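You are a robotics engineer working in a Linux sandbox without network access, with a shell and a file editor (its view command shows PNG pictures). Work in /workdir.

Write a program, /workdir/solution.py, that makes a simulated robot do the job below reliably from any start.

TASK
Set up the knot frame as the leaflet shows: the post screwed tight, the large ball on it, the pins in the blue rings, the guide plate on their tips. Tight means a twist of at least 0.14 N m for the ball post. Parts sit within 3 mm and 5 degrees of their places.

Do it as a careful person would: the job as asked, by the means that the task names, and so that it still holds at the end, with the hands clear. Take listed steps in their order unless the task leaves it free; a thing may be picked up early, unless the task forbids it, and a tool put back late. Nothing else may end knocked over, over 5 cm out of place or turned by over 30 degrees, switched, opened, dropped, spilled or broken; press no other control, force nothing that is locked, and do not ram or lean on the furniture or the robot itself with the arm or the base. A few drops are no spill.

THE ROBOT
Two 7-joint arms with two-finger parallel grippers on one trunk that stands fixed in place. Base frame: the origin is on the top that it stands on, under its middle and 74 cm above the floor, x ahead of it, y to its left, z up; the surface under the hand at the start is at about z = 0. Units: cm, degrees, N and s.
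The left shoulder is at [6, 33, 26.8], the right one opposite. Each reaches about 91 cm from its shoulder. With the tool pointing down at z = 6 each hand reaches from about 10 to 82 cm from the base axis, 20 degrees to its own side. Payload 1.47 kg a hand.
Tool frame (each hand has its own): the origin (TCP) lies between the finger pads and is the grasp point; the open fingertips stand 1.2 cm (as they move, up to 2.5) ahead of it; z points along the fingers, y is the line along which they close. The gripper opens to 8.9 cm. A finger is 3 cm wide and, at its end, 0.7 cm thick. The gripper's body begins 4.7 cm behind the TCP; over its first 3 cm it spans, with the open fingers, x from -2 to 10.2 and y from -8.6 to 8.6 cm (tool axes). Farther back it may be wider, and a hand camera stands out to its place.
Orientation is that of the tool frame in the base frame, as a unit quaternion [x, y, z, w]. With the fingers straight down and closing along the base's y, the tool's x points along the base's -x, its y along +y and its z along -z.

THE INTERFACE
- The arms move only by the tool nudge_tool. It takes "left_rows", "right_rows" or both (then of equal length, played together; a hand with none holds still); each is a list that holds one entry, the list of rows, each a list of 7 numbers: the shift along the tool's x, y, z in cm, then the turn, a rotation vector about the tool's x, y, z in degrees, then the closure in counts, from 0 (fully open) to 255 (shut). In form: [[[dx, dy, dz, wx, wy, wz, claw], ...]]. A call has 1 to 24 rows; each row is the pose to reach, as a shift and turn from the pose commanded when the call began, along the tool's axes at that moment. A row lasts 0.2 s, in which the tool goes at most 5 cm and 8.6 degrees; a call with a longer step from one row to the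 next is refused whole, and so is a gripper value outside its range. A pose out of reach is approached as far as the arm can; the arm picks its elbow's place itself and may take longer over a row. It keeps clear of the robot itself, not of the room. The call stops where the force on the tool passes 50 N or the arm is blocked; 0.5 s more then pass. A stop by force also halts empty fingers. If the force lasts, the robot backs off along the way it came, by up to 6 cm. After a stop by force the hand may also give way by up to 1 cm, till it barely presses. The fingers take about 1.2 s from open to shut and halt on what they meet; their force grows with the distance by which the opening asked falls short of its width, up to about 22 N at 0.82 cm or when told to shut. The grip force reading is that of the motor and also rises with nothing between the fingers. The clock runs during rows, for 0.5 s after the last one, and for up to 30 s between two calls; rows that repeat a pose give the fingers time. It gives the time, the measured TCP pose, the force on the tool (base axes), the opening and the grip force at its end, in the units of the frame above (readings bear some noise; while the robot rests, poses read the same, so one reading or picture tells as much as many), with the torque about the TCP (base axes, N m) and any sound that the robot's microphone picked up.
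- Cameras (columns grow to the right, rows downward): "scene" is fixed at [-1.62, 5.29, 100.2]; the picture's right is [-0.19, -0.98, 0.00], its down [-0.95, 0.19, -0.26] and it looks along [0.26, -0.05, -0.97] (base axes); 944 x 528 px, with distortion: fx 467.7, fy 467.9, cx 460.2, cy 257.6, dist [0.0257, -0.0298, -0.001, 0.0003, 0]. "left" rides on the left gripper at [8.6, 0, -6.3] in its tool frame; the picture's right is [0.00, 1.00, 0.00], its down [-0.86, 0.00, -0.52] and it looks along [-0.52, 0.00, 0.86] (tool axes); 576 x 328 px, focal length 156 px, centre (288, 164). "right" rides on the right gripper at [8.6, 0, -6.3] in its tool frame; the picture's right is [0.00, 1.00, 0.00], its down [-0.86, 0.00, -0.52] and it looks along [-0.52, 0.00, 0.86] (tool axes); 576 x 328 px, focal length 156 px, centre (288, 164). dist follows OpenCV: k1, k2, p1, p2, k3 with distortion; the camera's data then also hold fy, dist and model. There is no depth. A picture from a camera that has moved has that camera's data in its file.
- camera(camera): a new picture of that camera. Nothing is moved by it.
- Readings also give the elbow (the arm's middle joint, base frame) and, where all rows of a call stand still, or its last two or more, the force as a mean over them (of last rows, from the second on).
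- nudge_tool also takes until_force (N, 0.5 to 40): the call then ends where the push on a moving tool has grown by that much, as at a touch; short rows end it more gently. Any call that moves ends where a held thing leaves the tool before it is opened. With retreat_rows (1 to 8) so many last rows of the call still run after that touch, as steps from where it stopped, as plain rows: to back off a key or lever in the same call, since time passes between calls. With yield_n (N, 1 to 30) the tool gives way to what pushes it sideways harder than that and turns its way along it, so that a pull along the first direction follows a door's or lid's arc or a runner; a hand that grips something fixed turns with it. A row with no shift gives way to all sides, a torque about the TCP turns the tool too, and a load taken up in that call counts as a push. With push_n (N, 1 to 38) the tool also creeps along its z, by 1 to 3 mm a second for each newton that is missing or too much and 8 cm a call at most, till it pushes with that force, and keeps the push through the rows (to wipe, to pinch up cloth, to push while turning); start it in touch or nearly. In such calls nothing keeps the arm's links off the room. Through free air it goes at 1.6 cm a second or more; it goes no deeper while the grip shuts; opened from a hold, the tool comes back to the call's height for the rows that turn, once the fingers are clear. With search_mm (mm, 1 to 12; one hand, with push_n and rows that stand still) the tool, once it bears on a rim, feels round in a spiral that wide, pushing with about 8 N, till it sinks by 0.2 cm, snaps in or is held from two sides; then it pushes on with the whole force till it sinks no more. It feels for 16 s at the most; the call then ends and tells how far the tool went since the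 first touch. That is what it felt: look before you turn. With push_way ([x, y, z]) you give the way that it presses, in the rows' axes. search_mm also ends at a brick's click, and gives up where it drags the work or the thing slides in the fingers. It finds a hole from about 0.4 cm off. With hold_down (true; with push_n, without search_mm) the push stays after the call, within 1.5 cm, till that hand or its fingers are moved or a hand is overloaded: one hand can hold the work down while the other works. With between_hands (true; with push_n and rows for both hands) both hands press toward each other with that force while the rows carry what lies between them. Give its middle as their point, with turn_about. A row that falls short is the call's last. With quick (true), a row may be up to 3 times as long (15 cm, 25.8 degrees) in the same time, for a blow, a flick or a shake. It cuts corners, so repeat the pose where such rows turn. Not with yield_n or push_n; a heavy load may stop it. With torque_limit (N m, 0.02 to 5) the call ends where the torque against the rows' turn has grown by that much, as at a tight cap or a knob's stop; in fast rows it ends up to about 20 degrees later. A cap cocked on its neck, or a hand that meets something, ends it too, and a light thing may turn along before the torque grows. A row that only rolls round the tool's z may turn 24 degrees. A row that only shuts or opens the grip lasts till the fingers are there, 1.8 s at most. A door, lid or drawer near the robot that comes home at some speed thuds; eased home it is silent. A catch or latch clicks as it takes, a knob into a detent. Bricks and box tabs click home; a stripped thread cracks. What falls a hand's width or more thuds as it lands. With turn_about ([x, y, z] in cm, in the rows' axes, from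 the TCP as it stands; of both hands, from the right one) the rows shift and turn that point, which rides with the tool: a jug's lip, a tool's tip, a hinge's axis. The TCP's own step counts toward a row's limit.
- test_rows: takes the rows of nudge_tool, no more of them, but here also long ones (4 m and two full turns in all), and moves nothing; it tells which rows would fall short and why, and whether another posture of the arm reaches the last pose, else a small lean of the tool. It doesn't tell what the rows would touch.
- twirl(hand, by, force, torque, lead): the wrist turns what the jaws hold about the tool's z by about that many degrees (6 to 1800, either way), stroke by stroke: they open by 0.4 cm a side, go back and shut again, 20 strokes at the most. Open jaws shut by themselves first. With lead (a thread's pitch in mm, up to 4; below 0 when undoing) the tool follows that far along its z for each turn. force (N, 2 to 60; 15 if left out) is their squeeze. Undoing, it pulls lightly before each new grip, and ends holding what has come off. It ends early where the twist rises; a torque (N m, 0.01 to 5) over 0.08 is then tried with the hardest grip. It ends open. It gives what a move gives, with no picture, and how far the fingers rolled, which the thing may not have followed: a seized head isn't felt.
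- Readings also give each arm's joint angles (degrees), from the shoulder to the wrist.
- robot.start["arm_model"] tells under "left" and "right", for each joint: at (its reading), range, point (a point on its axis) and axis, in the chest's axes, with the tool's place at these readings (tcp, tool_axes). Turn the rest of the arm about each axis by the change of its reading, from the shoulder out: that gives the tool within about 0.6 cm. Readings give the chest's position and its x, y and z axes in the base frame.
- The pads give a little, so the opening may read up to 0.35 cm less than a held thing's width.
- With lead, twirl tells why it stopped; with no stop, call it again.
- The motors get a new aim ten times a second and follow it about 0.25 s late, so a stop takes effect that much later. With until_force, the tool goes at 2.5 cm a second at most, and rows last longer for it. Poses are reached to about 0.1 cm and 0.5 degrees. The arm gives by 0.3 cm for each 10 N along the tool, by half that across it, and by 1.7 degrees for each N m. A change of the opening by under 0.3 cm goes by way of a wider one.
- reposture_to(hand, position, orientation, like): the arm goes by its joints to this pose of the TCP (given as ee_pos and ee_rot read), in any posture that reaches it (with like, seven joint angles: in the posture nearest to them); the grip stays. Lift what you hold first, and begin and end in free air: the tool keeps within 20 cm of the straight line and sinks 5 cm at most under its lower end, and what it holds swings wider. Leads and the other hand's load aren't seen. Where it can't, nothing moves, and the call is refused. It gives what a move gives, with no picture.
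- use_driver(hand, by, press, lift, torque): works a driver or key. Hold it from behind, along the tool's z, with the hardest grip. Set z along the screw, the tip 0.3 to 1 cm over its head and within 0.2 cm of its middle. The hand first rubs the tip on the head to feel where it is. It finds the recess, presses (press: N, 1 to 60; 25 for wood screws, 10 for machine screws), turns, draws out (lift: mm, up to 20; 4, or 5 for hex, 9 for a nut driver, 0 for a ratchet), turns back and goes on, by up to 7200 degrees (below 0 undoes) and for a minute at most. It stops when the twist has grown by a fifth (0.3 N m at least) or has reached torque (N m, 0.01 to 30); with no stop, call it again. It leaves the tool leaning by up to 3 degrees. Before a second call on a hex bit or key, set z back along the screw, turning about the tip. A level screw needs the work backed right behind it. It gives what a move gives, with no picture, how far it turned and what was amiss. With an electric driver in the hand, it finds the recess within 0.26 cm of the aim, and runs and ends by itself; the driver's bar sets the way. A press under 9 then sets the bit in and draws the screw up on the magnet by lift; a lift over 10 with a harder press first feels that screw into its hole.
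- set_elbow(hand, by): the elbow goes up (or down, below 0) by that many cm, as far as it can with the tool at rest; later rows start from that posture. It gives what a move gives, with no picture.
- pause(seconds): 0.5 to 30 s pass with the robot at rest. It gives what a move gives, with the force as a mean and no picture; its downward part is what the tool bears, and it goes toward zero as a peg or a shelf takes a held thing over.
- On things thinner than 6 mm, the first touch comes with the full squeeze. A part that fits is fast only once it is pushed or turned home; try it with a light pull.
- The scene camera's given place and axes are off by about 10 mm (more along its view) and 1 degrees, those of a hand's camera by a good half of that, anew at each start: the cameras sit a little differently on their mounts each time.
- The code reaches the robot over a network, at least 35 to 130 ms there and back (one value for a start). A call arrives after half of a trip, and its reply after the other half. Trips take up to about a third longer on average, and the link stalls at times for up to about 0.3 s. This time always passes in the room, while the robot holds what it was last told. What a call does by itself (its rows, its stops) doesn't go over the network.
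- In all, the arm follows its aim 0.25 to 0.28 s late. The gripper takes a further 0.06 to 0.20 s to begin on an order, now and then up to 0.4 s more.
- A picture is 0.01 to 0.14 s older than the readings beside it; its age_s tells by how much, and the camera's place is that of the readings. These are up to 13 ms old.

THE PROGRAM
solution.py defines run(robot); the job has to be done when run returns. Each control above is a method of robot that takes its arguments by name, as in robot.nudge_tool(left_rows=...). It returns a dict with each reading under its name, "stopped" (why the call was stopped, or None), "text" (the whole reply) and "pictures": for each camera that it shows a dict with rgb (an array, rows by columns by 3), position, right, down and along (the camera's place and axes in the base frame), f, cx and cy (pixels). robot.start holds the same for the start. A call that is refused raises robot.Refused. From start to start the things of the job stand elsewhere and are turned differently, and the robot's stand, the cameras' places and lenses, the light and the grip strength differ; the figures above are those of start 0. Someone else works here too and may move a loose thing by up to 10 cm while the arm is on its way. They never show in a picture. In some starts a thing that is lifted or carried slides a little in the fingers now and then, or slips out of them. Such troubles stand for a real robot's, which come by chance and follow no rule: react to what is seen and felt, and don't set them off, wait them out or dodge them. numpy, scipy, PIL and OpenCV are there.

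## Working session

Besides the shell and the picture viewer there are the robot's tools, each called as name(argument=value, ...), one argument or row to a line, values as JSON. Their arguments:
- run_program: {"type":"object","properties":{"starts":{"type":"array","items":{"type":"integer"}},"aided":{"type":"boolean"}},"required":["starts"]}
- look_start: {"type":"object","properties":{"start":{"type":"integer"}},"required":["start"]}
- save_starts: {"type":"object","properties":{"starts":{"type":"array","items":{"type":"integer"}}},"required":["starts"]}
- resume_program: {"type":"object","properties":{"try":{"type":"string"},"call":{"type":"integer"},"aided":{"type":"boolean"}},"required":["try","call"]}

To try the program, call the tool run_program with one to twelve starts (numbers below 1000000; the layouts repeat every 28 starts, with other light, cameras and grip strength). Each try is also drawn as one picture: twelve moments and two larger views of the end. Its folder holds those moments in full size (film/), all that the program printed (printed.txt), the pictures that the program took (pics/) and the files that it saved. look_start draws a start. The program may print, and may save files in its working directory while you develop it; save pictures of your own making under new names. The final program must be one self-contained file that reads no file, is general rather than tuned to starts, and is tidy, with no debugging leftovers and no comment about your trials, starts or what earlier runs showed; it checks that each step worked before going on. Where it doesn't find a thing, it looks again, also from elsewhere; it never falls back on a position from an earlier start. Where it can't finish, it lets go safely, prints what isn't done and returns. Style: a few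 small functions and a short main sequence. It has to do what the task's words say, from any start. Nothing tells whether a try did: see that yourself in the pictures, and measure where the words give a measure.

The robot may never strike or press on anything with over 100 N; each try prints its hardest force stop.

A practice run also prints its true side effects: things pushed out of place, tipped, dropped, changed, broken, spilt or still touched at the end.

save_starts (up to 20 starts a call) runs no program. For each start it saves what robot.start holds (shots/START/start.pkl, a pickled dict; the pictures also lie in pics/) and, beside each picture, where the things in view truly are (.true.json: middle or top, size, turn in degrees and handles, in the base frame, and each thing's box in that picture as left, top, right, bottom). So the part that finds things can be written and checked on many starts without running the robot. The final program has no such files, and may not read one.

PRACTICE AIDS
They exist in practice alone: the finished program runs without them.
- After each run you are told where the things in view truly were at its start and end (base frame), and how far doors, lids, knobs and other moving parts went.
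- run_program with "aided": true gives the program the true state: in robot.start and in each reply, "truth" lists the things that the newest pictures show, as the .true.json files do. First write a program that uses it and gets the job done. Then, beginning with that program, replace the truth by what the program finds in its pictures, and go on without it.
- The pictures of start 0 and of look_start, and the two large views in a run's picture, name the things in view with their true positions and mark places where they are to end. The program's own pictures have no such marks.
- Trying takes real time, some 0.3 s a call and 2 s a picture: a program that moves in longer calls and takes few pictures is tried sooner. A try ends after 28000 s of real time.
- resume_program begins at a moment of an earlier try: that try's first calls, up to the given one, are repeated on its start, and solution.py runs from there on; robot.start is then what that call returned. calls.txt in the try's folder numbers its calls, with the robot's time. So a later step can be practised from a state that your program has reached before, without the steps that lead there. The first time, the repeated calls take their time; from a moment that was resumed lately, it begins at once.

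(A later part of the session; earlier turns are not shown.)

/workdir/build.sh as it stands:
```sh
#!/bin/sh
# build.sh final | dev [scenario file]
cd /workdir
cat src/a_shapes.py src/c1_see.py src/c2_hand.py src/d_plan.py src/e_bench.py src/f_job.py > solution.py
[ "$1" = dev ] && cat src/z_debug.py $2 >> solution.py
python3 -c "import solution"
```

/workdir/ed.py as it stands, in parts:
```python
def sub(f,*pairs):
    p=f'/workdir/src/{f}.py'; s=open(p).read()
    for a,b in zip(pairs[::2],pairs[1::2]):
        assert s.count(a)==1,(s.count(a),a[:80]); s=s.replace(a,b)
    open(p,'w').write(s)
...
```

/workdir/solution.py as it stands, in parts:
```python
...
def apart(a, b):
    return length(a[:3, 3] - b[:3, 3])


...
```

```bash
cd /workdir && cat src/c2_hand.py src/d_plan.py src/e_bench.py
```

```text
# ---------------------------------------------------------------- the hands

OPEN = 8.87


class Hand:
    def __init__(self, robot, name):
        self.robot, self.name, self.side = robot, name, 1 if name == 'left' else -1
        self.shoulder = np.array([6.0, 33.0 * self.side, 26.8])
        self.reply, self.claw, self.parked = robot.start, 0, False
        self.aim = self.tool            # the pose last commanded
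        self.held = self.grip = None    # the thing in the fingers, and its pose in the tool's frame
        picture = robot.start['pictures'][name]
        self.holder = inverse(self.tool) @ frame(picture['down'], picture['along'], picture['position'])
        self.mount = np.zeros(6)        # how the camera sits off its given place: shift and turn

    @property
    def tool(self):
        out = pose(self.reply[self.name + '_ee_pos'])
        out[:3, :3] = Rotation.from_quat(self.reply[self.name + '_ee_rot']).as_matrix()
        return out

    @property
    def gap(self):
        return self.reply[self.name + '_finger_gap']

    def look(self):
        return View(self, self.robot.camera(camera=self.name)['pictures'][self.name])

    def mirrored(self, x, y, z, yaw):
        return tool_at((x, y * self.side, z), yaw * self.side)

    def roll(self, tool):
        """The wrist's roll from the direction of the shoulder; its joint ends near 0 and 360."""
        return (yaw_and_lean(tool)[0] - heading(tool[:3, 3] - self.shoulder)) % 360

    def path(self, stops, start=None, step=4.0):
        """Poses along straight lines through the stops; the wrist turns the way its joint allows."""
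        def coordinates(tool, near):
            roll = self.roll(tool)
            if near is not None and not 25 < roll < 335 and not 60 < near < 300:
                roll += 360 * round((near - roll) / 360)
            return np.r_[tool[:3, 3], roll + heading(tool[:3, 3] - self.shoulder), yaw_and_lean(tool)[1]], roll

        by_joint = 180 + self.side * self.reply[self.name + '_joint angles'][6]
        here, roll = coordinates(self.aim, by_joint) if start is None else coordinates(start, None)
        poses = []
        for stop in stops:
            there, roll = coordinates(stop, roll)
            change = there - here
            count = int(np.ceil(max(length(change[:3]) / step, abs(change[3:]).sum() / 7.5, 1)))
            for c in here + np.outer(np.minimum(np.arange(1, count + 2) / count, 1), change):
                poses.append(tool_at(c[:3], c[3]) @ pose(turn=(c[4], c[5], 0)))
            here = there
        return poses

    def rows(self, poses):
        """The poses as steps from the commanded pose, with turns that grow without a jump."""
        rows, turn = [], np.zeros(3)
        for relative in inverse(self.aim) @ np.array(poses):
            new = turn_of(relative)
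            turn = min(new, new - 360 * unit(new), key=lambda t: length(t - turn)) if length(new) > 1 else new
            rows.append([*map(float, relative[:3, 3]), *map(float, turn), self.claw])
        return {self.name + '_rows': [rows]}

    def reaches(self, stops):
        if not stops:
            return False
        poses = self.path(stops)
        some = [poses[i] for i in np.unique(np.linspace(0, len(poses) - 1, 24).round().astype(int))]
        try:
            return 'every row is in reach' in self.robot.test_rows(**self.rows(some))['text']
        except self.robot.Refused:
            return False

    def play(self, poses, **options):
        """Runs the poses and keeps track of what is held; tells whether something stopped the hand."""
        self.parked = False
        for first in range(0, len(poses), 22):
            some = poses[first:first + 22]
            self.reply = self.robot.nudge_tool(**self.rows(some + some[-1:] * 2), **options)
            self.follow(some[-1])
            self.check_hold()
            if self.reply['stopped']:
                return True
        return False

    def follow(self, goal):
        """Keeps track of the commanded pose, which the arm misses by a little each time."""
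        error = inverse(goal) @ self.tool
        arrived = not self.reply['stopped'] and length(error[:3, 3]) < 0.4 and length(turn_of(error)) < 2
        self.aim = goal @ pose(0.3 * error[:3, 3], 0.3 * turn_of(error)) if arrived else self.tool

    def check_hold(self):
        thing = self.held
        if thing:
            thing.at = self.tool @ self.grip
            if abs(self.gap - thing.kind.width + 0.1) > 0.35 or 'left the tool' in str(self.reply['stopped']):
                self.held, thing.lost = None, True
                raise Trouble(f'the {thing.kind.name} is not in the fingers')

    def move(self, *stops):
        self.play(self.path(stops, step=2.5 if self.held else 4))
        if apart(self.tool, stops[-1]) > 1.5:
            raise Trouble(f'the {self.name} hand did not get where it should')

    def feel(self, *stops, force=4.0, step=1.0):
        """Goes slowly through the stops; tells whether it touched something on the way."""
        return self.play(self.path(stops, step=step), until_force=force)

    def open_to(self, gap):
        claw = int(np.clip(round((OPEN - gap) / 0.0351), 0, 255)) if gap else 255
        if claw != self.claw:
            self.claw, self.held = claw, None
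            self.play([self.aim])

    def twirl(self):
        """Screws in what is between the fingers; tells whether it has come tight."""
        self.reply, self.claw = self.robot.twirl(hand=self.name, by=1800, force=15, torque=0.2, lead=1.25), None
        self.aim = self.tool
        return 'torque' in str(self.reply['stopped'])

    def grasp(self, thing):
        self.open_to(0)
        self.held, self.grip = thing, inverse(self.tool) @ thing.at
        self.grip[:3, 3] -= self.grip[1, 3] * Y
        self.grip[:3, :3] = squared(self.grip, thing.kind)[:3, :3]
        self.check_hold()


# ---------------------------------------------------------------- planning

def squared(grip, kind):
    """A part's pose in the tool's frame after the pads have turned it parallel to themselves."""
    if kind.form == 'box':
        normal = max(np.vstack([grip[:3, :2].T, -grip[:3, :2].T]), key=lambda axis: axis[1])
    else:
        normal = unit(Y - grip[:3, 2] * grip[1, 2]) if kind.form == 'rod' else Y
    return pose(turn=np.degrees(np.cross(normal, Y))) @ grip


def closings(kind, at):
    """The directions along which the fingers can close on a part."""
    if kind.form == 'box':
        return [side * axis for axis in at[:3, :2].T if abs(axis[2]) < 0.6 for side in (1, -1)]
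    if kind is BALL or abs(at[2, 2]) > 0.996:
        return circle(1)
    return [side * unit(np.cross(Z, at[:3, 2])) for side in (1, -1)]


def grasps(thing):
    """Tool poses that take the thing between the pads, from above or leaning, each with a cost."""
    kind, at, floor = thing.kind, thing.at, max(0, thing.skin[:, 2].min())
    pitches, holds, lying = (0, 15, -15, 30, -30, 45, -45), [(0, 0, 0.9)], kind is PIN and at[2, 2] < 0.9
    if lying:
        holds = [(abs(along - 2) / 4, along, 0.9) for along in span(-4.8, 4.8, 1.2)]
    elif kind is PIN:
        pitches, holds = (0,), [(0, 3.4, 0.9)]
    elif at[2, 2] < 0.9:
        holds.append((0.5, 0, 0))
    boxes = hand_boxes(kind.width)[:1]
    for closing, pitch, (cost, along, depth) in product(closings(kind, at), pitches, holds):
        tool = frame(closing, unit(closing * closing[2] - Z), apply(at, along * Z)) @ pose((0, 0, depth * lying), (0, pitch, 0))
        tool = backed(tool, fingertips(kind.width)) @ pose(1.5 * np.sign(pitch) * X if lying else depth * Z)
        yield cost + lying * abs(pitch) / 5, raised(tool, max(0, floor + min(0.65, 0.3 * min(kind.half)) + 0.3 * (kind is BLOCK) - lowest(tool, boxes)))


def awkwardness(hand, tool):
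    """How poorly a pose suits this arm; infinite if it is not worth trying."""
    wrist = backed(tool, 25)[:3, 3]
    reach, other = length((wrist - hand.shoulder)[:2]), length((wrist - hand.shoulder * (1, -1, 1))[:2])
    roll, lean = abs(hand.roll(tool) - 180), tilt(-tool[:3, 2])
    if roll > 150 or lean > 91 or not 17 < reach < 72:
        return np.inf
    mast = length(np.linspace(hand.shoulder, wrist, 20)[:, :2]).min()
    near = max(0, 27 - reach) / 3 + max(0, 20 - other) / 2 + max(0, 11 - mast) / 1.5
    return lean / 15 + (roll / 150) ** 4 + max(0, reach - 45) / 15 + near


def crowding(tool, gap, obstacles):
    """How near a pose comes to other things; infinite if it touches them or the table."""
    boxes = hand_boxes(gap)
    tips, body = lowest(tool, boxes[:1]), lowest(tool, boxes[2:])
    room = clearance(tool, gap, obstacles[obstacles[:, 2] > tips - 0.02])
    return np.inf if room < 0.05 or tips < 0.03 or body < 1 else 2.5 / (room + 0.1)


def nearby(points, at, radius=28):
    return points[length(points[:, :2] - at[:2, 3]) < radius]


def spun(kind, at):
    """The poses that count as the same for this part."""
    return [at @ upright((0, 0, 0), yaw) for yaw in range(0, 360, 90 if kind.form == 'box' else 15)]


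def endings(hand, kind, grip, goals, obstacles):
    """The three goals that suit this grip best, each with a cost."""
    ranked = sorted(((awkwardness(hand, goal @ inverse(grip)), goal) for goal in goals), key=lambda r: r[0])
    best = []
    for cost, goal in ranked:
        if cost == np.inf or (len(best) == 3 and cost + 0.4 > best[-1][0]):
            break
        cost += max(crowding(raised(goal, height) @ inverse(grip), kind.width + 1.0, obstacles) for height in (0, 2, 4)) / 2
        best = sorted([*best, (cost, goal)], key=lambda b: b[0])[:3]
    return [b for b in best if b[0] < np.inf]


def transfers(hands, thing, goals, obstacles, tried):
    """Ways to bring the thing to one of the goals, the best first: hand, grasp, opening, goal."""
    kind, here, there = thing.kind, nearby(obstacles, thing.at), nearby(obstacles, goals[0], 34)
    picks = []
    for cost, grasp in grasps(thing):
        crowd, gap = min((crowding(grasp, kind.width + extra, here) + 1 / extra, kind.width + extra) for extra in (0.7, 1.3, 2.6))
        lean = np.degrees(np.arccos(np.clip(-(np.array(goals) @ inverse(thing.at) @ grasp)[:, 2, 2].min(), -1, 1)))
        for hand in hands:
            repeats = sum(1 + 2 * (abs(at - grasp).max() < 0.4) for other, at in tried if other is hand and apart(at, grasp) < 2)
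            picks.append((cost + crowd + awkwardness(hand, grasp) + hand.parked + repeats, lean, hand, grasp, gap))
    picks = sorted((p for p in picks if p[0] < np.inf and p[1] < 91), key=lambda p: p[0] + p[1] / 15)[:30]
    ways = [(cost + more + abs(hand.roll(grasp) - hand.roll(goal @ inverse(thing.at) @ grasp)) / 400, hand, grasp, gap, goal)
            for cost, _, hand, grasp, gap in picks for more, goal in endings(hand, kind, inverse(grasp) @ thing.at, goals, there)]
    return [way[1:] for way in sorted(ways, key=lambda w: w[0])]


def shoves(hands, thing, obstacles):
    """Ways to push a thing along the table into free room with the shut fingers, the best first: hand, start, end."""
    skin, here = thing.skin, nearby(obstacles, thing.at)
    floor, ways = max(0, skin[:, 2].min()), []
    walls = cKDTree(here[here[:, 2] > floor + 0.2])
    lying = thing.kind is PIN
    for yaw in heading(thing.at[:3, 2 * lying]) + np.arange(0, 360, 180 if lying else 30):
        line = upright(thing.at[:3, 3] * (1, 1, 0), yaw)
        behind, way = apply(inverse(line), skin)[:, 0].min(), line[:3, 0]
        for distance, side, turn, pitch in product((4, 8), (0, 0.6, -0.6), range(0, 360, 90), (0, 25, -25)):
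            rooms = [walls.query(skin[::3] + way * d)[0] for d in span(0, distance, 1)]
            tool = backed(line @ tool_at((behind - 2.4, side, 0), turn, pitch), fingertips(0))
            start = raised(tool, floor + 0.25 - lowest(tool, hand_boxes(0)[:1]))
            poses = [pose(way * d) @ start for d in span(0, distance + 0.8, 1.5)]
            cost = abs(side) - min(np.percentile(rooms[-1], 75), 4) + 10 * max(np.mean(room < 0.2) for room in rooms)
            cost += max(crowding(tool, 0, here) for tool in poses) / 4
            ways += [(cost + awkwardness(hand, start) + hand.parked, hand, start, poses[-1]) for hand in hands]
    return [way[1:] for way in sorted(ways, key=lambda w: w[0]) if way[0] < np.inf]


def route(hand, goal, obstacles):
    """The stops of the lowest free way to the goal, for the hand and what it holds, if there is one."""
    start, tree = hand.tool, cKDTree(obstacles)
    load = apply(hand.grip, hand.held.kind.skin[::3]) if hand.held else np.array([(0, 0, 4.5)])

    def room(tool):
        return clearance(tool, hand.gap, obstacles)

    def cruises(tool):
        points = apply(tool, load)
        return min(room(tool), tree.query(points, distance_upper_bound=3)[0].min(), points[:, 2].min() - 2) > 1.8

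    def ascent(tool, height):
        margin = min(1.0, 0.6 * room(tool))
        for back in (backed(tool, distance) for distance in (0, 5, 10)):
            stops = [back, raised(back, max(0, height - back[2, 3]))]
            if cruises(stops[1]) and all(room(t) >= margin for t in hand.path(stops, tool, 1.5)):
                return stops

    for height in np.arange(min(start[2, 3], goal[2, 3]), 42, 2.5):
        up = ascent(start, height)
        down = up and ascent(goal, height)
        if down:
            middle = down[1].copy()
            middle[:2, 3] = 27, (start[1, 3] + goal[1, 3]) / 2
            for across in ([down[1]], [middle, down[1]]):
                if all(map(cruises, hand.path(across, up[1], 1.5))):
                    return [b for a, b in pairwise([start, *up, *across, down[0], goal]) if not np.allclose(a, b)] or [goal]


# ---------------------------------------------------------------- the bench

class Bench:
    """The hands, and what they have seen of the table."""

    def __init__(self, robot):
        self.hands = [Hand(robot, 'left'), Hand(robot, 'right')]
        self.fixtures = self.base, self.rack, self.leaflet = Thing(BASE), Thing(RACK), Thing(LEAFLET)
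        self.block, self.post, self.ball, self.plate = Thing(BLOCK), Thing(POST), Thing(BALL), Thing(PLATE)
        self.pins = [Thing(PIN) for _ in SLOTS]
        self.parts = [self.block, self.post, self.ball, self.plate, *self.pins]
        self.clutter = robot_body()
        self.tried = []                 # the grasps tried so far
        self.album = []                 # earlier views, each set with the poses that the parts had then
        self.tight = False

    def known(self, *without):
        return [thing for thing in (*self.fixtures, *self.parts) if not thing.lost and thing not in without]

    def obstacles(self, *without):
        return np.vstack([self.clutter, *(thing.skin for thing in self.known(*without))])

    def keep(self, views):
        self.album = [*self.album[:2], (views, {part: part.at for part in self.parts})]

    def seats(self, kind):
        """Where the leaflet shows parts of this kind."""
        if kind is PIN:
            return self.holes()[:4]
        on = self.block if kind is PLATE else self.base
        return [standing(kind, on.at, z={BLOCK: BASE_TOP, POST: BLOCK_TOP, BALL: 6.7, PLATE: 11.2}[kind])]

    def holes(self):
        return [standing(PIN, self.block.at, *ring, BASE_TOP) for ring in RINGS]

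    def slots(self):
        return [standing(PIN, self.rack.at, x, 0, PIN_FLOOR) for x in SLOTS]

    def vacant(self, places):
        return [at for at in places if all(pin.lost or apart(pin.at, at) > 1 for pin in self.pins)]

    def seated(self, part):
        if part.lost or (part is not self.block and not self.seated(self.block)):
            return False
        return (part is self.ball or tilt(part.at[:3, 2]) < 5) and any(apart(part.at, at) < 0.3 for at in self.seats(part.kind))


def park(bench, hand):
    if not hand.parked:
        if hand.tool[2, 3] < 30:
            travel(bench, hand, hand.mirrored(30, 22, 34, 150))
        hand.move(hand.mirrored(40, 38, 35, 170), hand.mirrored(27, 69, 35, 200))
        hand.parked = True


def take_turn(bench, hand):
    """Makes this hand the one that works; the other waits far to its side."""
    park(bench, bench.hands[hand is bench.hands[0]])
    if hand.parked:
        hand.move(hand.mirrored(40, 38, 35, 170), hand.mirrored(30, 18, 32, 150))


def hand_for(bench, place):
    """Brings in the hand that works best at this place."""
    hand = min(bench.hands, key=lambda h: awkwardness(h, tool_at(place, heading(h.shoulder - place))) + h.parked)
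    take_turn(bench, hand)
    return hand


def travel(bench, hand, goal):
    way = route(hand, goal, bench.obstacles(hand.held))
    if not way:
        raise Trouble('there is no free way for the hand')
    hand.move(*way)


# ---------------------------------------------------------------- looking

SEEN, FOUND = 0.2, 0.5                  # the match that confirms a thing's place, and the match that finds it
OVERVIEW = [(34, 20, 32, 20), (26, 26, 32, 160), (20, 9, 30, 215)]
LEANS = {BALL: (0,), POST: (0, 45, 90), BLOCK: (0, 30, 60, 90), PLATE: (0, 25, 50, 75)}


def orbit(bench, hand, place):
    """Views from three sides, with the tool at this place or as near to it as there is room."""
    views, obstacles = [], bench.obstacles()
    inward = unit((26, 0, 0) - place * (1, 1, 0))
    for roll in sorted((70, 180, 290), reverse=bool(hand.roll(hand.tool) > 180)):
        for shift, rise in ((0, 0), (0, 4), (4, 4), (8, 8), (14, 12)):
            spot = place + shift * inward + rise * Z
            goal = tool_at(spot, heading(spot - hand.shoulder) + roll) @ pose((2, 0, 0))
            if awkwardness(hand, goal) < 4 and clearance(goal, OPEN, obstacles) > 1.8 and hand.reaches(way := route(hand, goal, obstacles)):
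                hand.move(*way)
                hand.open_to(OPEN)
                views.append(hand.look())
                break
    if not views:
        raise Trouble('there is no room to look')
    return views


def retake(bench, thing, earlier, then):
    """Takes earlier views again, and marks in them what has changed and where the thing was."""
    hand, views = earlier[0].hand, []
    take_turn(bench, hand)
    for old in earlier:
        travel(bench, hand, old.tool)
        hand.open_to(OPEN)
        views.append(hand.look())
        views[-1].compare(old, [Thing(thing.kind, then[thing])])
    return views


def locate(bench, thing, views, leans=None):
    """Takes the best fit in these views as the thing's pose, if it is good enough."""
    kind, known, taken = thing.kind, bench.known(thing), cKDTree(bench.obstacles(thing))
    if kind is PIN:
        starts = pin_guesses(views, known) if 'change' in views[0].tones else []
    else:
        starts = guesses(kind, leans or LEANS[kind], views, 14, bench.known(thing, bench.base, bench.block))
    fits = [resting(kind, at, views, known) for at in starts + [thing.at] * (thing.at is not None)]
    fits = [(score, at) for score, at in fits if np.median(taken.query(apply(at, kind.skin[::3]))[0]) > 0.3]
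    if kind is PIN:
        fits += [(match(PIN, at, views, known) + 0.03, at) for at in bench.vacant(bench.slots() + bench.holes())]
        fits = [(score, at) for score, at in fits if shows_pin(at, views, known)]
    score, at = max(fits, key=lambda fit: fit[0], default=(0, None))
    if score > FOUND:
        thing.at, thing.lost = right_way_up(kind, at, views, known, 0), False
    return score > FOUND


def confirm(bench, thing, views, slack=FLAT):
    """Trims the thing's pose, or marks it as lost; tells whether it lies about as was thought."""
    thought, others = thing.at, bench.known(thing)
    if thing.kind is PIN and thought[2, 2] > 0.999:
        thing.lost = not shows_pin(thought, views, others) if len(views) > 1 else match(PIN, thought, views, others) < SEEN
        return not thing.lost
    score, at = fitted(thing.kind, thought, slack, views, others)
    thing.lost = score < SEEN or apart(at, thought) > 1.6
    if not thing.lost:
        thing.at = at if thing.kind is PIN else right_way_up(thing.kind, at, views, others, 0.1)
    return not thing.lost and thing.at[:3, 2] @ thought[:3, 2] > 0


def lookouts(bench, thing):
    """Sets of views in which to seek a thing: round where it was last, then over the whole table."""
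    places = [at[:3, 3] * (1, 1, 0) for at in [thing.at] if at is not None]
    if thing.kind is PIN:
        yield from (retake(bench, thing, *earlier) for earlier in bench.album[::-1])
    for place in places + list(grid((25, 12, 38), (0, 22, -22), [0])):
        yield orbit(bench, hand_for(bench, place), place + 22 * Z)


def search(bench, thing):
    """Finds a lost thing, and then looks at it from near by."""
    for views in lookouts(bench, thing):
        if locate(bench, thing, views):
            place = np.r_[thing.at[:2, 3], thing.skin[:, 2].max() + 6]
            views, thing.lost = orbit(bench, hand_for(bench, place), place), True
            if locate(bench, thing, views):
                return
    raise Trouble(f'the {thing.kind.name} is nowhere to be seen')


def find_fixtures(bench, views):
    for fixture in bench.base, bench.rack:
        fits = [fitted(fixture.kind, on_table(fixture.kind, at), FLAT, views) for at in guesses(fixture.kind, (0,), views, 4)]
        fixture.at, fixture.lost = max(fits, key=lambda fit: fit[0])[1], False
    bench.leaflet.at, bench.leaflet.lost = find_leaflet(views)[1], False
    for pin, slot in zip(bench.pins, bench.slots()):
        pin.at, pin.lost = slot, False


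def survey(bench):
    """Finds everything on the table, and how each camera sits on its hand."""
    for hand in sorted(bench.hands, key=lambda h: h.side * h.tool[1, 3]):
        if not hand.parked:
            hand.move(raised(hand.tool, max(0, 33 - hand.tool[2, 3])), hand.mirrored(40, 36, 35, 40))
    views = []
    for hand in bench.hands:
        take_turn(bench, hand)
        hand.mount = np.zeros(6)
        for stop in OVERVIEW:
            hand.move(hand.mirrored(*stop))
            views.append(hand.look())
        if hand is bench.hands[0]:
            find_fixtures(bench, views)
        views += orbit(bench, hand, raised(bench.base.at, 11)[:3, 3])
        adjust({bench.base: FLAT}, views, bench.known(), [(8, False), (6, False)] + COARSE, {view.hand for view in views})
    find_fixtures(bench, views)
    loose = [part for part in bench.parts[:4] if locate(bench, part, views, leans=(0,))]
    adjust({thing: FLAT for thing in (bench.base, bench.rack, *loose)}, views, bench.known(), COARSE + FINE + FINE, bench.hands)
    for fixture in bench.base, bench.rack:
        if match(fixture.kind, fixture.at, views, bench.known(fixture)) < 2 * SEEN:
            bench.hands.reverse()
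            raise Trouble(f'the {fixture.kind.name} is nowhere to be seen')
    for pin, slot in zip(bench.pins, bench.slots()):
        pin.at = slot
    for part in bench.parts:
        if part.lost:
            search(bench, part)
    bench.clutter = np.vstack([robot_body(), find_clutter(views, bench.known())])
    for hand in bench.hands:
        bench.keep([view for view in views if view.hand is hand][:len(OVERVIEW)])


def take_stock(bench):
    """Looks at what is built so far, and for whatever has gone astray."""
    if not bench.album:
        return survey(bench)
    built = [part for part in bench.known(*bench.fixtures) if length((part.at - bench.base.at)[:2, 3]) < 3.5]
    if built:
        place = np.r_[bench.base.at[:2, 3], max(part.skin[:, 2].max() for part in built) + 5]
        views = orbit(bench, hand_for(bench, place), place)
        fast = [bench.block] * (len(built) > 1) + [bench.post] * bench.tight
        fast += [bench.ball, *bench.pins] * (bench.plate in built)
        for part in built:
            if not (part in fast and bench.seated(part)):
                confirm(bench, part, views, FREE / 3)
        if all(not pin.lost and pin.at[2, 2] > 0.999 for pin in bench.pins):
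            bench.keep(views)
    for part in bench.parts:
        if part.lost:
            search(bench, part)
```

```bash
cd /workdir && cat src/f_job.py src/z_debug.py scen/drop.py; sed -n 98,120p src/c1_see.py
```

```text
# ---------------------------------------------------------------- handling

def approach(bench, hand, thing, grasp, gap):
    """Comes down in stages and looks at each, since the thing may have been moved meanwhile."""
    relative = inverse(thing.at) @ grasp
    travel(bench, hand, backed(grasp, 10))
    hand.open_to(gap)
    for distance in (10, 4.5, 0):
        goal = backed(thing.at @ relative, distance)
        hand.feel(goal)
        if apart(hand.tool, goal) > 0.4:
            thing.lost = True
            raise Trouble(f'something is in the way to the {thing.kind.name}')
        if not confirm(bench, thing, [hand.look()]):
            raise Trouble(f'the {thing.kind.name} does not lie as it did')
    if apart(hand.tool, thing.at @ relative) > 0.12:
        hand.feel(thing.at @ relative)


def pick(bench, thing, goals):
    """Takes the thing with a grip that suits one of the goals; gives the hand and that goal, if there is such a grip."""
    obstacles = bench.obstacles()
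    ways, refused = transfers(bench.hands, thing, goals, bench.obstacles(thing), bench.tried), []
    for hand, grasp, gap, goal in sorted(ways, key=lambda way: way[0] is not ways[0][0]):
        if any(hand is other and grasp is at for other, at in refused):
            continue
        take_turn(bench, hand)
        way, end = route(hand, backed(grasp, 10), obstacles), goal @ inverse(thing.at) @ grasp
        if not (way and hand.reaches([*way, grasp])):
            refused.append((hand, grasp))
        elif hand.reaches([*way, grasp, raised(grasp, 10), raised(end, 10), end]):
            bench.tried.append((hand, grasp))
            approach(bench, hand, thing, grasp, gap)
            hand.grasp(thing)
            return hand, goal


def look_at_grip(bench, hand):
    """Sees how far the held part has slid or swung in the fingers. A pin is left to the touch."""
    thing, views, others = hand.held, [hand.look()], bench.known(hand.held)
    at = slid(thing.kind, thing.at, np.outer(span(0, 2, 0.2), -Z), views, others)
    slack = np.diag([0.04, 0.04, 0.4, 0, 0, 0])
    slack[3:, 3] = 1.5 * hand.tool[:3, 1]
    score, at = fitted(thing.kind, at, slack, views, others)
    if score > SEEN and thing.kind is not PIN:
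        thing.at, hand.grip = at, inverse(hand.tool) @ at


def ease_in(hand, goal, depth):
    """Feels the held part down to the goal. Where it bears on the rim, it is tried again at the likeliest other spot."""
    target = goal @ inverse(hand.grip)
    offsets = grid(span(-0.5, 0.5, 0.04), span(-0.5, 0.5, 0.04), [0])
    odds, held_in = 1 / (0.012 + length(offsets) ** 2) ** 2, False
    for _ in range(25):
        down = raised(hand.aim, (target - hand.aim)[2, 3] - 0.15)
        touched, miss = hand.feel(down, force=6, step=0.15), (hand.tool - target)[:3, 3]
        if not touched or held_in or depth <= 0 or miss[2] < max(depth - 0.8, 0.45):
            return
        odds *= 1 - 0.85 * np.exp(-(length((offsets - miss)[:, :2]) / 0.1) ** 2)
        over = raised(hand.aim, 0.5)
        held_in = hand.feel(over, over @ pose(0.6 * Y), force=5, step=0.2)
        hand.feel(over if held_in else raised(pose(offsets[odds.argmax()]) @ target, miss[2] + 0.5))
    raise Trouble(f'the {hand.held.kind.name} does not go in')


def deliver(bench, hand, goal, depth):
    """Carries the held part to the goal and lets it go there."""
    if hand.feel(raised(hand.aim, 2), force=10):
        raise Trouble(f'the {hand.held.kind.name} is caught')
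    for _ in range(2):
        look_at_grip(bench, hand)
        travel(bench, hand, raised(goal, depth + 2.5) @ inverse(hand.grip))
    ease_in(hand, goal, depth)
    let_go(hand)


def let_go(hand):
    hand.open_to(min(OPEN, hand.gap + 1.1))
    hand.play(hand.path([backed(hand.aim, 5)]))


def put(bench, thing, places, rim=0.0, early=0.0):
    """Moves a part to one of these places, unless no grip allows it.

    The part can catch as high as rim over its place, and is let go as high as early over it.
    """
    goals = [goal for at in places for goal in spun(thing.kind, raised(at, early))]
    way = goals and pick(bench, thing, goals)
    if way:
        deliver(bench, *way, rim - early)
        thing.at = raised(way[1], -early * (thing.kind is PIN))
    return bool(way)


def clearings(bench, thing, lean):
    """Poses for a part, at this lean, where the table has the most room."""
    kind, taken = thing.kind, cKDTree(bench.obstacles(thing)[:, :2])
    spots = grid(span(16, 36, 1), span(-22, 22, 1), [0])
    spots = spots[length(abs(spots) - (6, 33, 0)) > 25]
    spot = spots[np.argmax(taken.query(spots[:, :2])[0] - 0.15 * length(spots - bench.base.at[:3, 3]))]
    poses = (on_table(kind, upright(spot, yaw) @ lean) for yaw in range(0, 360, 20))
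    return [at for at in poses if taken.query(apply(at, kind.skin[::3])[:, :2])[0].min() > 1]


def shove(bench, thing):
    """Pushes a part out of a spot where the fingers cannot get round it, if there is a way to."""
    obstacles = bench.obstacles()
    for hand, start, end in shoves(bench.hands, thing, bench.obstacles(thing))[:12]:
        take_turn(bench, hand)
        hand.open_to(0)
        way = route(hand, backed(start, 4), obstacles)
        if way and hand.reaches([*way, start, end]):
            hand.move(*way)
            if not hand.feel(start):
                hand.feel(end, force=6)
            let_go(hand)
            return True
    return False


def clear_away(bench, thing):
    """Moves a part to where it is easier to take: stood up if it can be, else laid down, else as it is."""
    leans = [pose()] * (thing.kind is not PIN) + [pose(turn=(0, 90, 0)), pose(turn=turn_of(thing.at))]
    thing.lost = (any(put(bench, thing, clearings(bench, thing, lean), early=early) for lean in leans for early in (0.3, 1.5))
                  or shove(bench, thing))
    return thing.lost


def bring(bench, thing, places, rim=0.0, early=0.0):
    return put(bench, thing, places, rim, early) or clear_away(bench, thing)


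def feel_for_tip(bench, pin):
    """Pinches a pin that lies flat ever farther from one end; the first width tells which end it is. False if there is no room."""
    obstacles, ways = bench.obstacles(pin), []
    for hand, end, turn in product(bench.hands, (pin.at, pin.at @ pose(turn=(0, 180, 0))), (0, 180)):
        tools = [tool_at(apply(end, along * Z) + 2.2 * Z, heading(end[:3, 2]) + turn) for along in span(5.1, 8.1, 0.6)[::-1]]
        ways.append((awkwardness(hand, tools[0]) + hand.parked + max(crowding(tool, 2.4, obstacles) for tool in tools), hand, end, tools))
    cost, hand, end, tools = min(ways, key=lambda way: way[0])
    if cost > 6 or abs(pin.at[2, 2]) > 0.01:
        return False
    take_turn(bench, hand)
    pin.at = end
    approach(bench, hand, pin, tools[0], 2.4)
    for _ in tools:
        hand.open_to(0)
        width = hand.gap
        hand.open_to(2.4)
        if width > 0.15:
            pin.at = pin.at @ pose(turn=(0, 180 * (width > 0.7), 0))
            return True
        hand.feel(pose(-0.6 * end[:3, 2]) @ hand.aim)
    pin.lost = True
    raise Trouble('the pin is not where it was seen')


def set_down(bench):
    """Takes what a hand still holds to a clear place."""
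    for hand in bench.hands:
        thing = hand.held
        if thing:
            goals = clearings(bench, thing, pose(turn=turn_of(thing.at))) or [thing.at]
            deliver(bench, hand, min(goals, key=lambda at: awkwardness(hand, at @ inverse(hand.grip))), 0)
            thing.lost = True


def free_hands(bench):
    """Takes the fingers away; what they hold even now is first lowered till it rests."""
    for hand in bench.hands:
        if hand.held:
            hand.held.lost = True
            hand.feel(raised(hand.aim, -hand.held.skin[:, 2].min()))
        if not hand.parked:
            let_go(hand)


# ---------------------------------------------------------------- the steps

def seat_block(bench):
    for part in bench.known(*bench.fixtures, bench.block):
        if (abs(apply(inverse(bench.base.at), part.skin)[:, :2]) < 4.5).all(1).any():
            return clear_away(bench, part)
    return bring(bench, bench.block, bench.seats(BLOCK), STUD_TOP - BASE_TOP)


def screw_post(bench):
    seat = bench.seats(POST)[0]
    if apart(bench.post.at, seat) > 0.9 or tilt(bench.post.at[:3, 2]) > 20:
        return bring(bench, bench.post, [seat], STUD_TOP - BLOCK_TOP, 0.5)
    place = raised(seat, 2.4)[:3, 3]
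    hand = hand_for(bench, place)
    approach(bench, hand, bench.post, tool_at(place, heading(hand.shoulder - place)), 3.6)
    bench.tight = any(hand.twirl() for _ in range(3))
    let_go(hand)
    return bench.tight


def seat_ball(bench):
    return bring(bench, bench.ball, bench.seats(BALL))


def seat_pin(bench):
    pins = sorted((pin for pin in bench.pins if not bench.seated(pin)), key=lambda pin: (pin.at[2, 2] > 0.999, apart(pin.at, bench.base.at)))
    corners, rim = sorted(bench.vacant(bench.seats(PIN)), key=lambda at: at[0, 3]), BLOCK_TOP - BASE_TOP
    for pin in pins:
        if pin.at[2, 2] > 0.9:
            placed = put(bench, pin, corners[:1], rim, 1.2)
        else:
            placed = feel_for_tip(bench, pin) and (put(bench, pin, corners, rim, 1.2) or put(bench, pin, bench.vacant(bench.slots()), 1.8, 0.5))
        if placed or clear_away(bench, pin):
            return True
    return False


def seat_plate(bench):
    return bring(bench, bench.plate, bench.seats(PLATE), 1.5)


def open_steps(bench):
    """The leaflet's steps that are not done yet, in its order."""
    steps = [('the pin block in its nest', seat_block, bench.seated(bench.block)),
             ('the post screwed tight', screw_post, bench.seated(bench.post) and bench.tight),
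             ('the large ball on the post', seat_ball, bench.seated(bench.ball)),
             ('the pins in the blue rings', seat_pin, all(map(bench.seated, bench.pins))),
             ('the guide plate on their tips', seat_plate, bench.seated(bench.plate))]
    return {name: step for name, step, done in steps if not done}


def next_step(bench):
    """Looks at the work and does the first step that is open; tells whether there was one."""
    take_stock(bench)
    for name, step in open_steps(bench).items():
        if not step(bench):
            raise Trouble(f'there is no way to get {name}')
        return True
    return False


def run(robot):
    bench, troubles = Bench(robot), []

    def attempt(action, *args):
        try:
            return action(bench, *args)
        except (Trouble, robot.Refused) as trouble:
            print('Trouble:', trouble)
            troubles.append(str(trouble))

    for _ in range(50):
        more = attempt(next_step)
        if more is None:
            attempt(set_down)
            attempt(free_hands)
        if more is False or max(map(troubles.count, troubles), default=0) > 5:
            break
    for hand in bench.hands:
        attempt(park, hand)
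    for name in open_steps(bench):
        print('Not done:', name)


# ---- development only
import pickle, sys, time, traceback
NAMES={BLOCK:'pin block',POST:'ball post',BALL:'large core ball',PLATE:'guide plate',PIN:'frame pin'}
class D: truth=[]; seen=[]; bench=None; log=None; T0=time.time(); n=0; hook=None; base=None
def say(*a):
    t=max(h.reply['t'] for h in D.bench.hands); print(f'[{t:.0f} v{D.n}]',*a)
def r2(v): return ' '.join(f'{x:.2f}' for x in v)
def true_of(thing):
    if thing.kind in(BASE,RACK):
        if D.base is None: return None
        return dict(centre=D.base+((-12.03,6.95,.6) if thing.kind is BASE else (-8.5,-9.1,1.1)),yaw=0 if thing.kind is BASE else -28,tilt=0)
    c=[t for t in D.seen if t['name']==NAMES.get(thing.kind)]
    return min(c,key=lambda t:length(t['centre']-thing.at[:3,3])) if c and thing.at is not None else None
def err(thing):
    t=true_of(thing)
    if t is None: return ''
    s='err '+r2(thing.at[:3,3]-t['centre'])
    if thing.kind.form=='box' and t['tilt']<5: s+=f" yaw {(heading(thing.at[:3,0])-t['yaw']+45)%90-45:.1f}"
    if thing.kind is not BALL and (t['tilt']>1 or tilt(thing.at[:3,2])>1): s+=f" tilt {tilt(thing.at[:3,2]):.1f}/{t['tilt']}"
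    if thing.kind.form=='rod' and t['tilt']>10: s+=f" head {heading(thing.at[:3,2]):.0f}/{t['yaw']}"
    return s
def _wrap():
    G=globals()
    def wrap(owner,name):
        def deco(f):
            old=G[name] if owner is None else getattr(owner,name)
            new=lambda *a,**k:f(old,*a,**k)
            G.__setitem__(name,new) if owner is None else setattr(owner,name,new)
        return deco
    @wrap(Bench,'__init__')
    def _(old,s,robot): old(s,robot); D.bench=s; D.log=open('log.pkls','wb')
    @wrap(Hand,'look')
    def _(old,s):
        r=s.robot.camera(camera=s.name); pic=r['pictures'][s.name]; v=View(s,pic)
        D.truth=r.get('truth',[]); names={t['name'] for t in D.truth}
        D.seen=[t for t in D.seen if t['name'] not in names or (t['name']=='frame pin' and D.n-t['n']<3)]+[dict(t,n=D.n) for t in D.truth]
        for t in D.truth:
            if t['name']=='small core ball' and D.base is None: D.base=np.array(t['centre'])*(1,1,0)
        p={k:x for k,x in pic.items() if k!='rgb'}; p['png']=cv2.imencode('.png',pic['rgb'])[1]; b=D.bench
        pickle.dump(dict(tag=' '.join(f.name for f in traceback.extract_stack()[-7:-2] if f.name[0] not in '_<'),hand=s.name,pic=p,truth=D.truth,tool=s.tool,gap=s.gap,t=s.reply['t'],holder=s.holder,mount=s.mount,
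            belief=[(t.kind.name,t.at,t.lost) for t in(*b.fixtures,*b.parts)],clutter=b.clutter.astype(np.float16) if b.album and not hasattr(D,"cl") and not setattr(D,"cl",1) else None),D.log); D.log.flush(); D.n+=1
        return v
    @wrap(Hand,'play')
    def _(old,s,poses,**o):
        try: r=old(s,poses,**o)
        except Trouble: say('    lost at',r2(s.tool[:3,3]),'gap',s.gap,str(s.reply['stopped'])[14:70]); raise
        if r: say('    stop',r2(s.tool[:3,3]),'aim',r2(poses[-1][:3,3]),'F',s.reply[s.name+'_ft_force'],'gap',s.gap,'' if 'as was asked' in s.reply['stopped'] else s.reply['stopped'][:140])
        elif apart(s.tool,poses[-1])>1: say('    SHORT',s.name,r2(s.tool[:3,3]),'aim',r2(poses[-1][:3,3]))
        return r
    @wrap(Hand,'reaches')
    def _(old,s,stops):
        r=old(s,stops)
        if not r and stops: y,l=yaw_and_lean(stops[-1]); say('    unreachable',s.name,len(stops),r2(stops[-1][:3,3]),round(y),l.round())
        return r
    @wrap(Hand,'twirl')
    def _(old,s):
        r=old(s); say('  twirl',r,str(s.reply['stopped'])[:200]); return r
    @wrap(None,'approach')
    def _(old,b,h,t,g,gap):
        y,l=yaw_and_lean(g); say(f"PICK {t.kind.name} at {r2(t.at[:3,3])} {h.name} yaw {y:.0f} lean {l[0]:.0f},{l[1]:.0f} open {gap:.1f} room {clearance(g,gap,b.obstacles(t)):.1f} real {time.time()-D.T0:.0f}")
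        old(b,h,t,g,gap)
    @wrap(None,'ease_in')
    def _(old,h,goal,depth):
        y,l=yaw_and_lean(goal@inverse(h.grip)); say(f"  ease to {r2(goal[:3,3])} yaw {y:.0f} lean {l[0]:.0f},{l[1]:.0f}"); old(h,goal,depth); say('  ends',r2((h.held.at-goal)[:3,3]))
    @wrap(None,'fitted')
    def _(old,*a,**k):
        r=old(*a,**k); D.score=r[0]; return r
    @wrap(None,'confirm')
    def _(old,b,t,views,*a):
        at=t.at; r=old(b,t,views,*a)
        if t.kind is PIN and at[2,2]>.999: D.score=match(PIN,at,views,b.known(t))+.15
        if not(r and D.score>(.4 if t.kind is PIN else .65) and apart(at,t.at)<.15) or len(views)>1 and t.kind in(BLOCK,PLATE): say(f'  confirm{len(views)} {t.kind.name} {D.score:.2f} {"moved %.2f"%apart(at,t.at) if r else "LOST"}',err(t))
        return r
    @wrap(None,'look_at_grip')
    def _(old,b,h):
        at=h.held.at; old(b,h); tr=true_of(h.held)
        if D.score<.5 or apart(at,h.held.at)>.15 or (tr and length(h.held.at[:3,3]-tr['centre'])>.15): say(f'  grip {D.score:.2f} change',r2((h.held.at-at)[:3,3]),err(h.held))
    @wrap(None,'resting')
    def _(old,*a):
        r=old(*a); D.fits.append(round(float(r[0]),2)); return r
    @wrap(None,'locate')
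    def _(old,b,t,views,*a,**k):
        D.fits=[]; t0=time.time(); r=old(b,t,views,*a,**k); (r and 'leans' in k) or say(f'  locate {t.kind.name}',r,D.fits,r2(t.at[:3,3]) if r else '',f'tilt {tilt(t.at[:3,2]):.0f}' if r else '',err(t),f'{time.time()-t0:.1f}s'); return r
    @wrap(None,'right_way_up')
    def _(old,kind,at,views,others,doubt):
        r=old(kind,at,views,others,doubt)
        if kind in(BLOCK,POST):
            s=[np.nansum([topness(kind,a,v,others) for v in views]) for a in(r,r@pose(turn=(0,180,0)))]
            if (doubt and r is not at) or (s[0]-s[1]<.03 and r[2,2]<.9): say('    signs',r2(s),'FLIP'*bool(doubt and r is not at))
        return r
    @wrap(None,'feel_for_tip')
    def _(old,b,t):
        r=old(b,t); say('  felt',r,'head %.0f'%heading(t.at[:3,2])); return r
    @wrap(Hand,'open_to')
    def _(old,s,g):
        old(s,g)
        if g==0 and any(f.name=='feel_for_tip' for f in traceback.extract_stack()): say('    pinch',s.gap,r2(s.tool[:3,3]))
    @wrap(None,'shove')
    def _(old,b,t):
        say('SHOVE',t.kind.name,r2(t.at[:3,3])); r=old(b,t); say('  shoved',r); return r
    @wrap(None,'survey')
    def _(old,b):
        old(b); say('SURVEY',*[r2(h.mount)+' |' for h in b.hands])
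        print('   ',*[t.kind.name[-5:]+err(t)[3:].replace(' 0.00','').replace('0.','.')+';' for t in b.known(b.leaflet) if t.kind is not PIN])
    @wrap(None,'run')
    def _(old,robot):
        np.set_printoptions(suppress=True); out=sys.stdout; sys.stdout=open('dbg.txt','w',buffering=1)
        try: G.get('scenario',old)(robot)
        except Exception: traceback.print_exc(file=sys.stdout); raise
        finally: print('real',round(time.time()-D.T0)); sys.stdout=out
_wrap()
DROPS={BLOCK:0,POST:1,BALL:0,PIN:5,PLATE:1}
_deliver=deliver
def deliver(bench,hand,goal,depth):
    thing=hand.held; rng=np.random.default_rng(int(abs(hand.tool[:3,3]).sum()*1000))
    if DROPS[thing.kind]<=0 or length((goal-bench.base.at)[:2,3])>4 or getattr(thing,'dropped',0)>=1: return _deliver(bench,hand,goal,depth)
    DROPS[thing.kind]-=1; thing.dropped=getattr(thing,'dropped',0)+1
    hand.feel(raised(hand.aim,2),force=10)
    P=hand.path(route(hand,raised(goal,depth+2.5)@inverse(hand.grip),bench.obstacles(thing)),step=2.5); P+=P[-1:]*5
    k=rng.integers(2,len(P)-4)
    if k>14: hand.play(P[:k-12]); P=P[k-12:]; k=12
    P=P[:k+5]; rows=hand.rows(P)
    for r in rows[hand.name+'_rows'][0][k:]: r[6]=int((OPEN-thing.kind.width-.35)/.0351)
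    hand.reply=hand.robot.nudge_tool(**rows); hand.follow(P[-1]); thing.at=hand.tool@hand.grip; hand.held=None; hand.claw=None; thing.lost=True
    say('FORCED DROP',thing.kind.name,r2(thing.at[:3,3]))
    raise Trouble(f'forced drop {rng.random():.3f}')

    def onto(self, z):
        """The map from the level grid of cells at this height into the picture."""
        return self.lens @ inverse(self.camera)[:3] @ [[0, CELL, XS[0]], [CELL, 0, YS[0]], [0, 0, z], [0, 0, 1]]

    def layer(self, image, z):
        """The image laid onto that grid."""
        warp = self.onto(z)
        ahead = np.add.outer(warp[2, 1] * np.arange(len(XS)), warp[2, 0] * np.arange(len(YS))) + warp[2, 2] > 2
        return ahead * cv2.warpPerspective(image, warp, ahead.shape[::-1], flags=cv2.WARP_INVERSE_MAP | cv2.INTER_LINEAR)

    def sees(self, points, things):
        pixels = self.pixels(points)
        seen = ((pixels > 4) & (pixels < np.array(self.rgb.shape[1::-1]) - 5)).all(1)
        boxes = [(thing.at, half) for thing in things for half in [thing.kind.half] + [NEST] * (thing.kind is BASE)]
        seen[seen] = ~blocked(self.eye, points[seen], self.fingers + boxes)
        return seen

    def values(self, image, points, things):
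        """The image's values at these points; not a number where they are hidden."""
        values = cv2.remap(image, self.pixels(points)[None].astype(np.float32), None, cv2.INTER_LINEAR)[0]
        values[~self.sees(points, things)] = np.nan
        return values
```

```bash
cd /workdir && python3 - <<'E'
from ed import *
sub('src/c2_hand.py', """            if self.reply['stopped']:
                return True
        return False
""", """            if self.reply['stopped'] or apart(self.tool, some[-1]) > 1:
                return True
        return False
""")
E
cat ed.py; ./build.sh dev scen/drop.py && grep -n "apart(self.tool, some" solution.py
```

```text
def sub(f,*pairs):
    p=f'/workdir/src/{f}.py'; s=open(p).read()
    for a,b in zip(pairs[::2],pairs[1::2]):
        assert s.count(a)==1,(s.count(a),a[:80]); s=s.replace(a,b)
    open(p,'w').write(s)
def func(f,name,new,indent=''):
    "replace a whole def"
    import re
    p=f'/workdir/src/{f}.py'; s=open(p).read()
    m=re.search(rf'^{indent}def {name}\(.*?(?=^\n*(?:{indent}\S|\S)(?<!\n\n\n\n)|\Z)'.replace('.*?','[^\n]*\n(?:(?:'+indent+'    [^\n]*)?\n)*?'),s,re.M); assert m,name
    s=s[:m.start()]+new.strip('\n')+('\n' if new.strip() else '')+s[m.end():]
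    open(p,'w').write(re.sub(r'\n{4,}','\n\n\n',s))Traceback (most recent call last):
  File "<stdin>", line 2, in <module>
  File "/workdir/ed.py", line 2, in sub
    p=f'/workdir/src/{f}.py'; s=open(p).read()
                                ~~~~^^^
FileNotFoundError: [Errno 2] No such file or directory: '/workdir/src/src/c2_hand.py.py'
```

```bash
cd /workdir && python3 - <<'E'
from ed import *
sub('c2_hand', """            if self.reply['stopped']:
                return True
        return False
""", """            if self.reply['stopped'] or apart(self.tool, some[-1]) > 1:
                return True
        return False
""")
E
./build.sh dev scen/drop.py && grep -n "apart(self.tool, some" solution.py
```

```text
753:            if self.reply['stopped'] or apart(self.tool, some[-1]) > 1:
```

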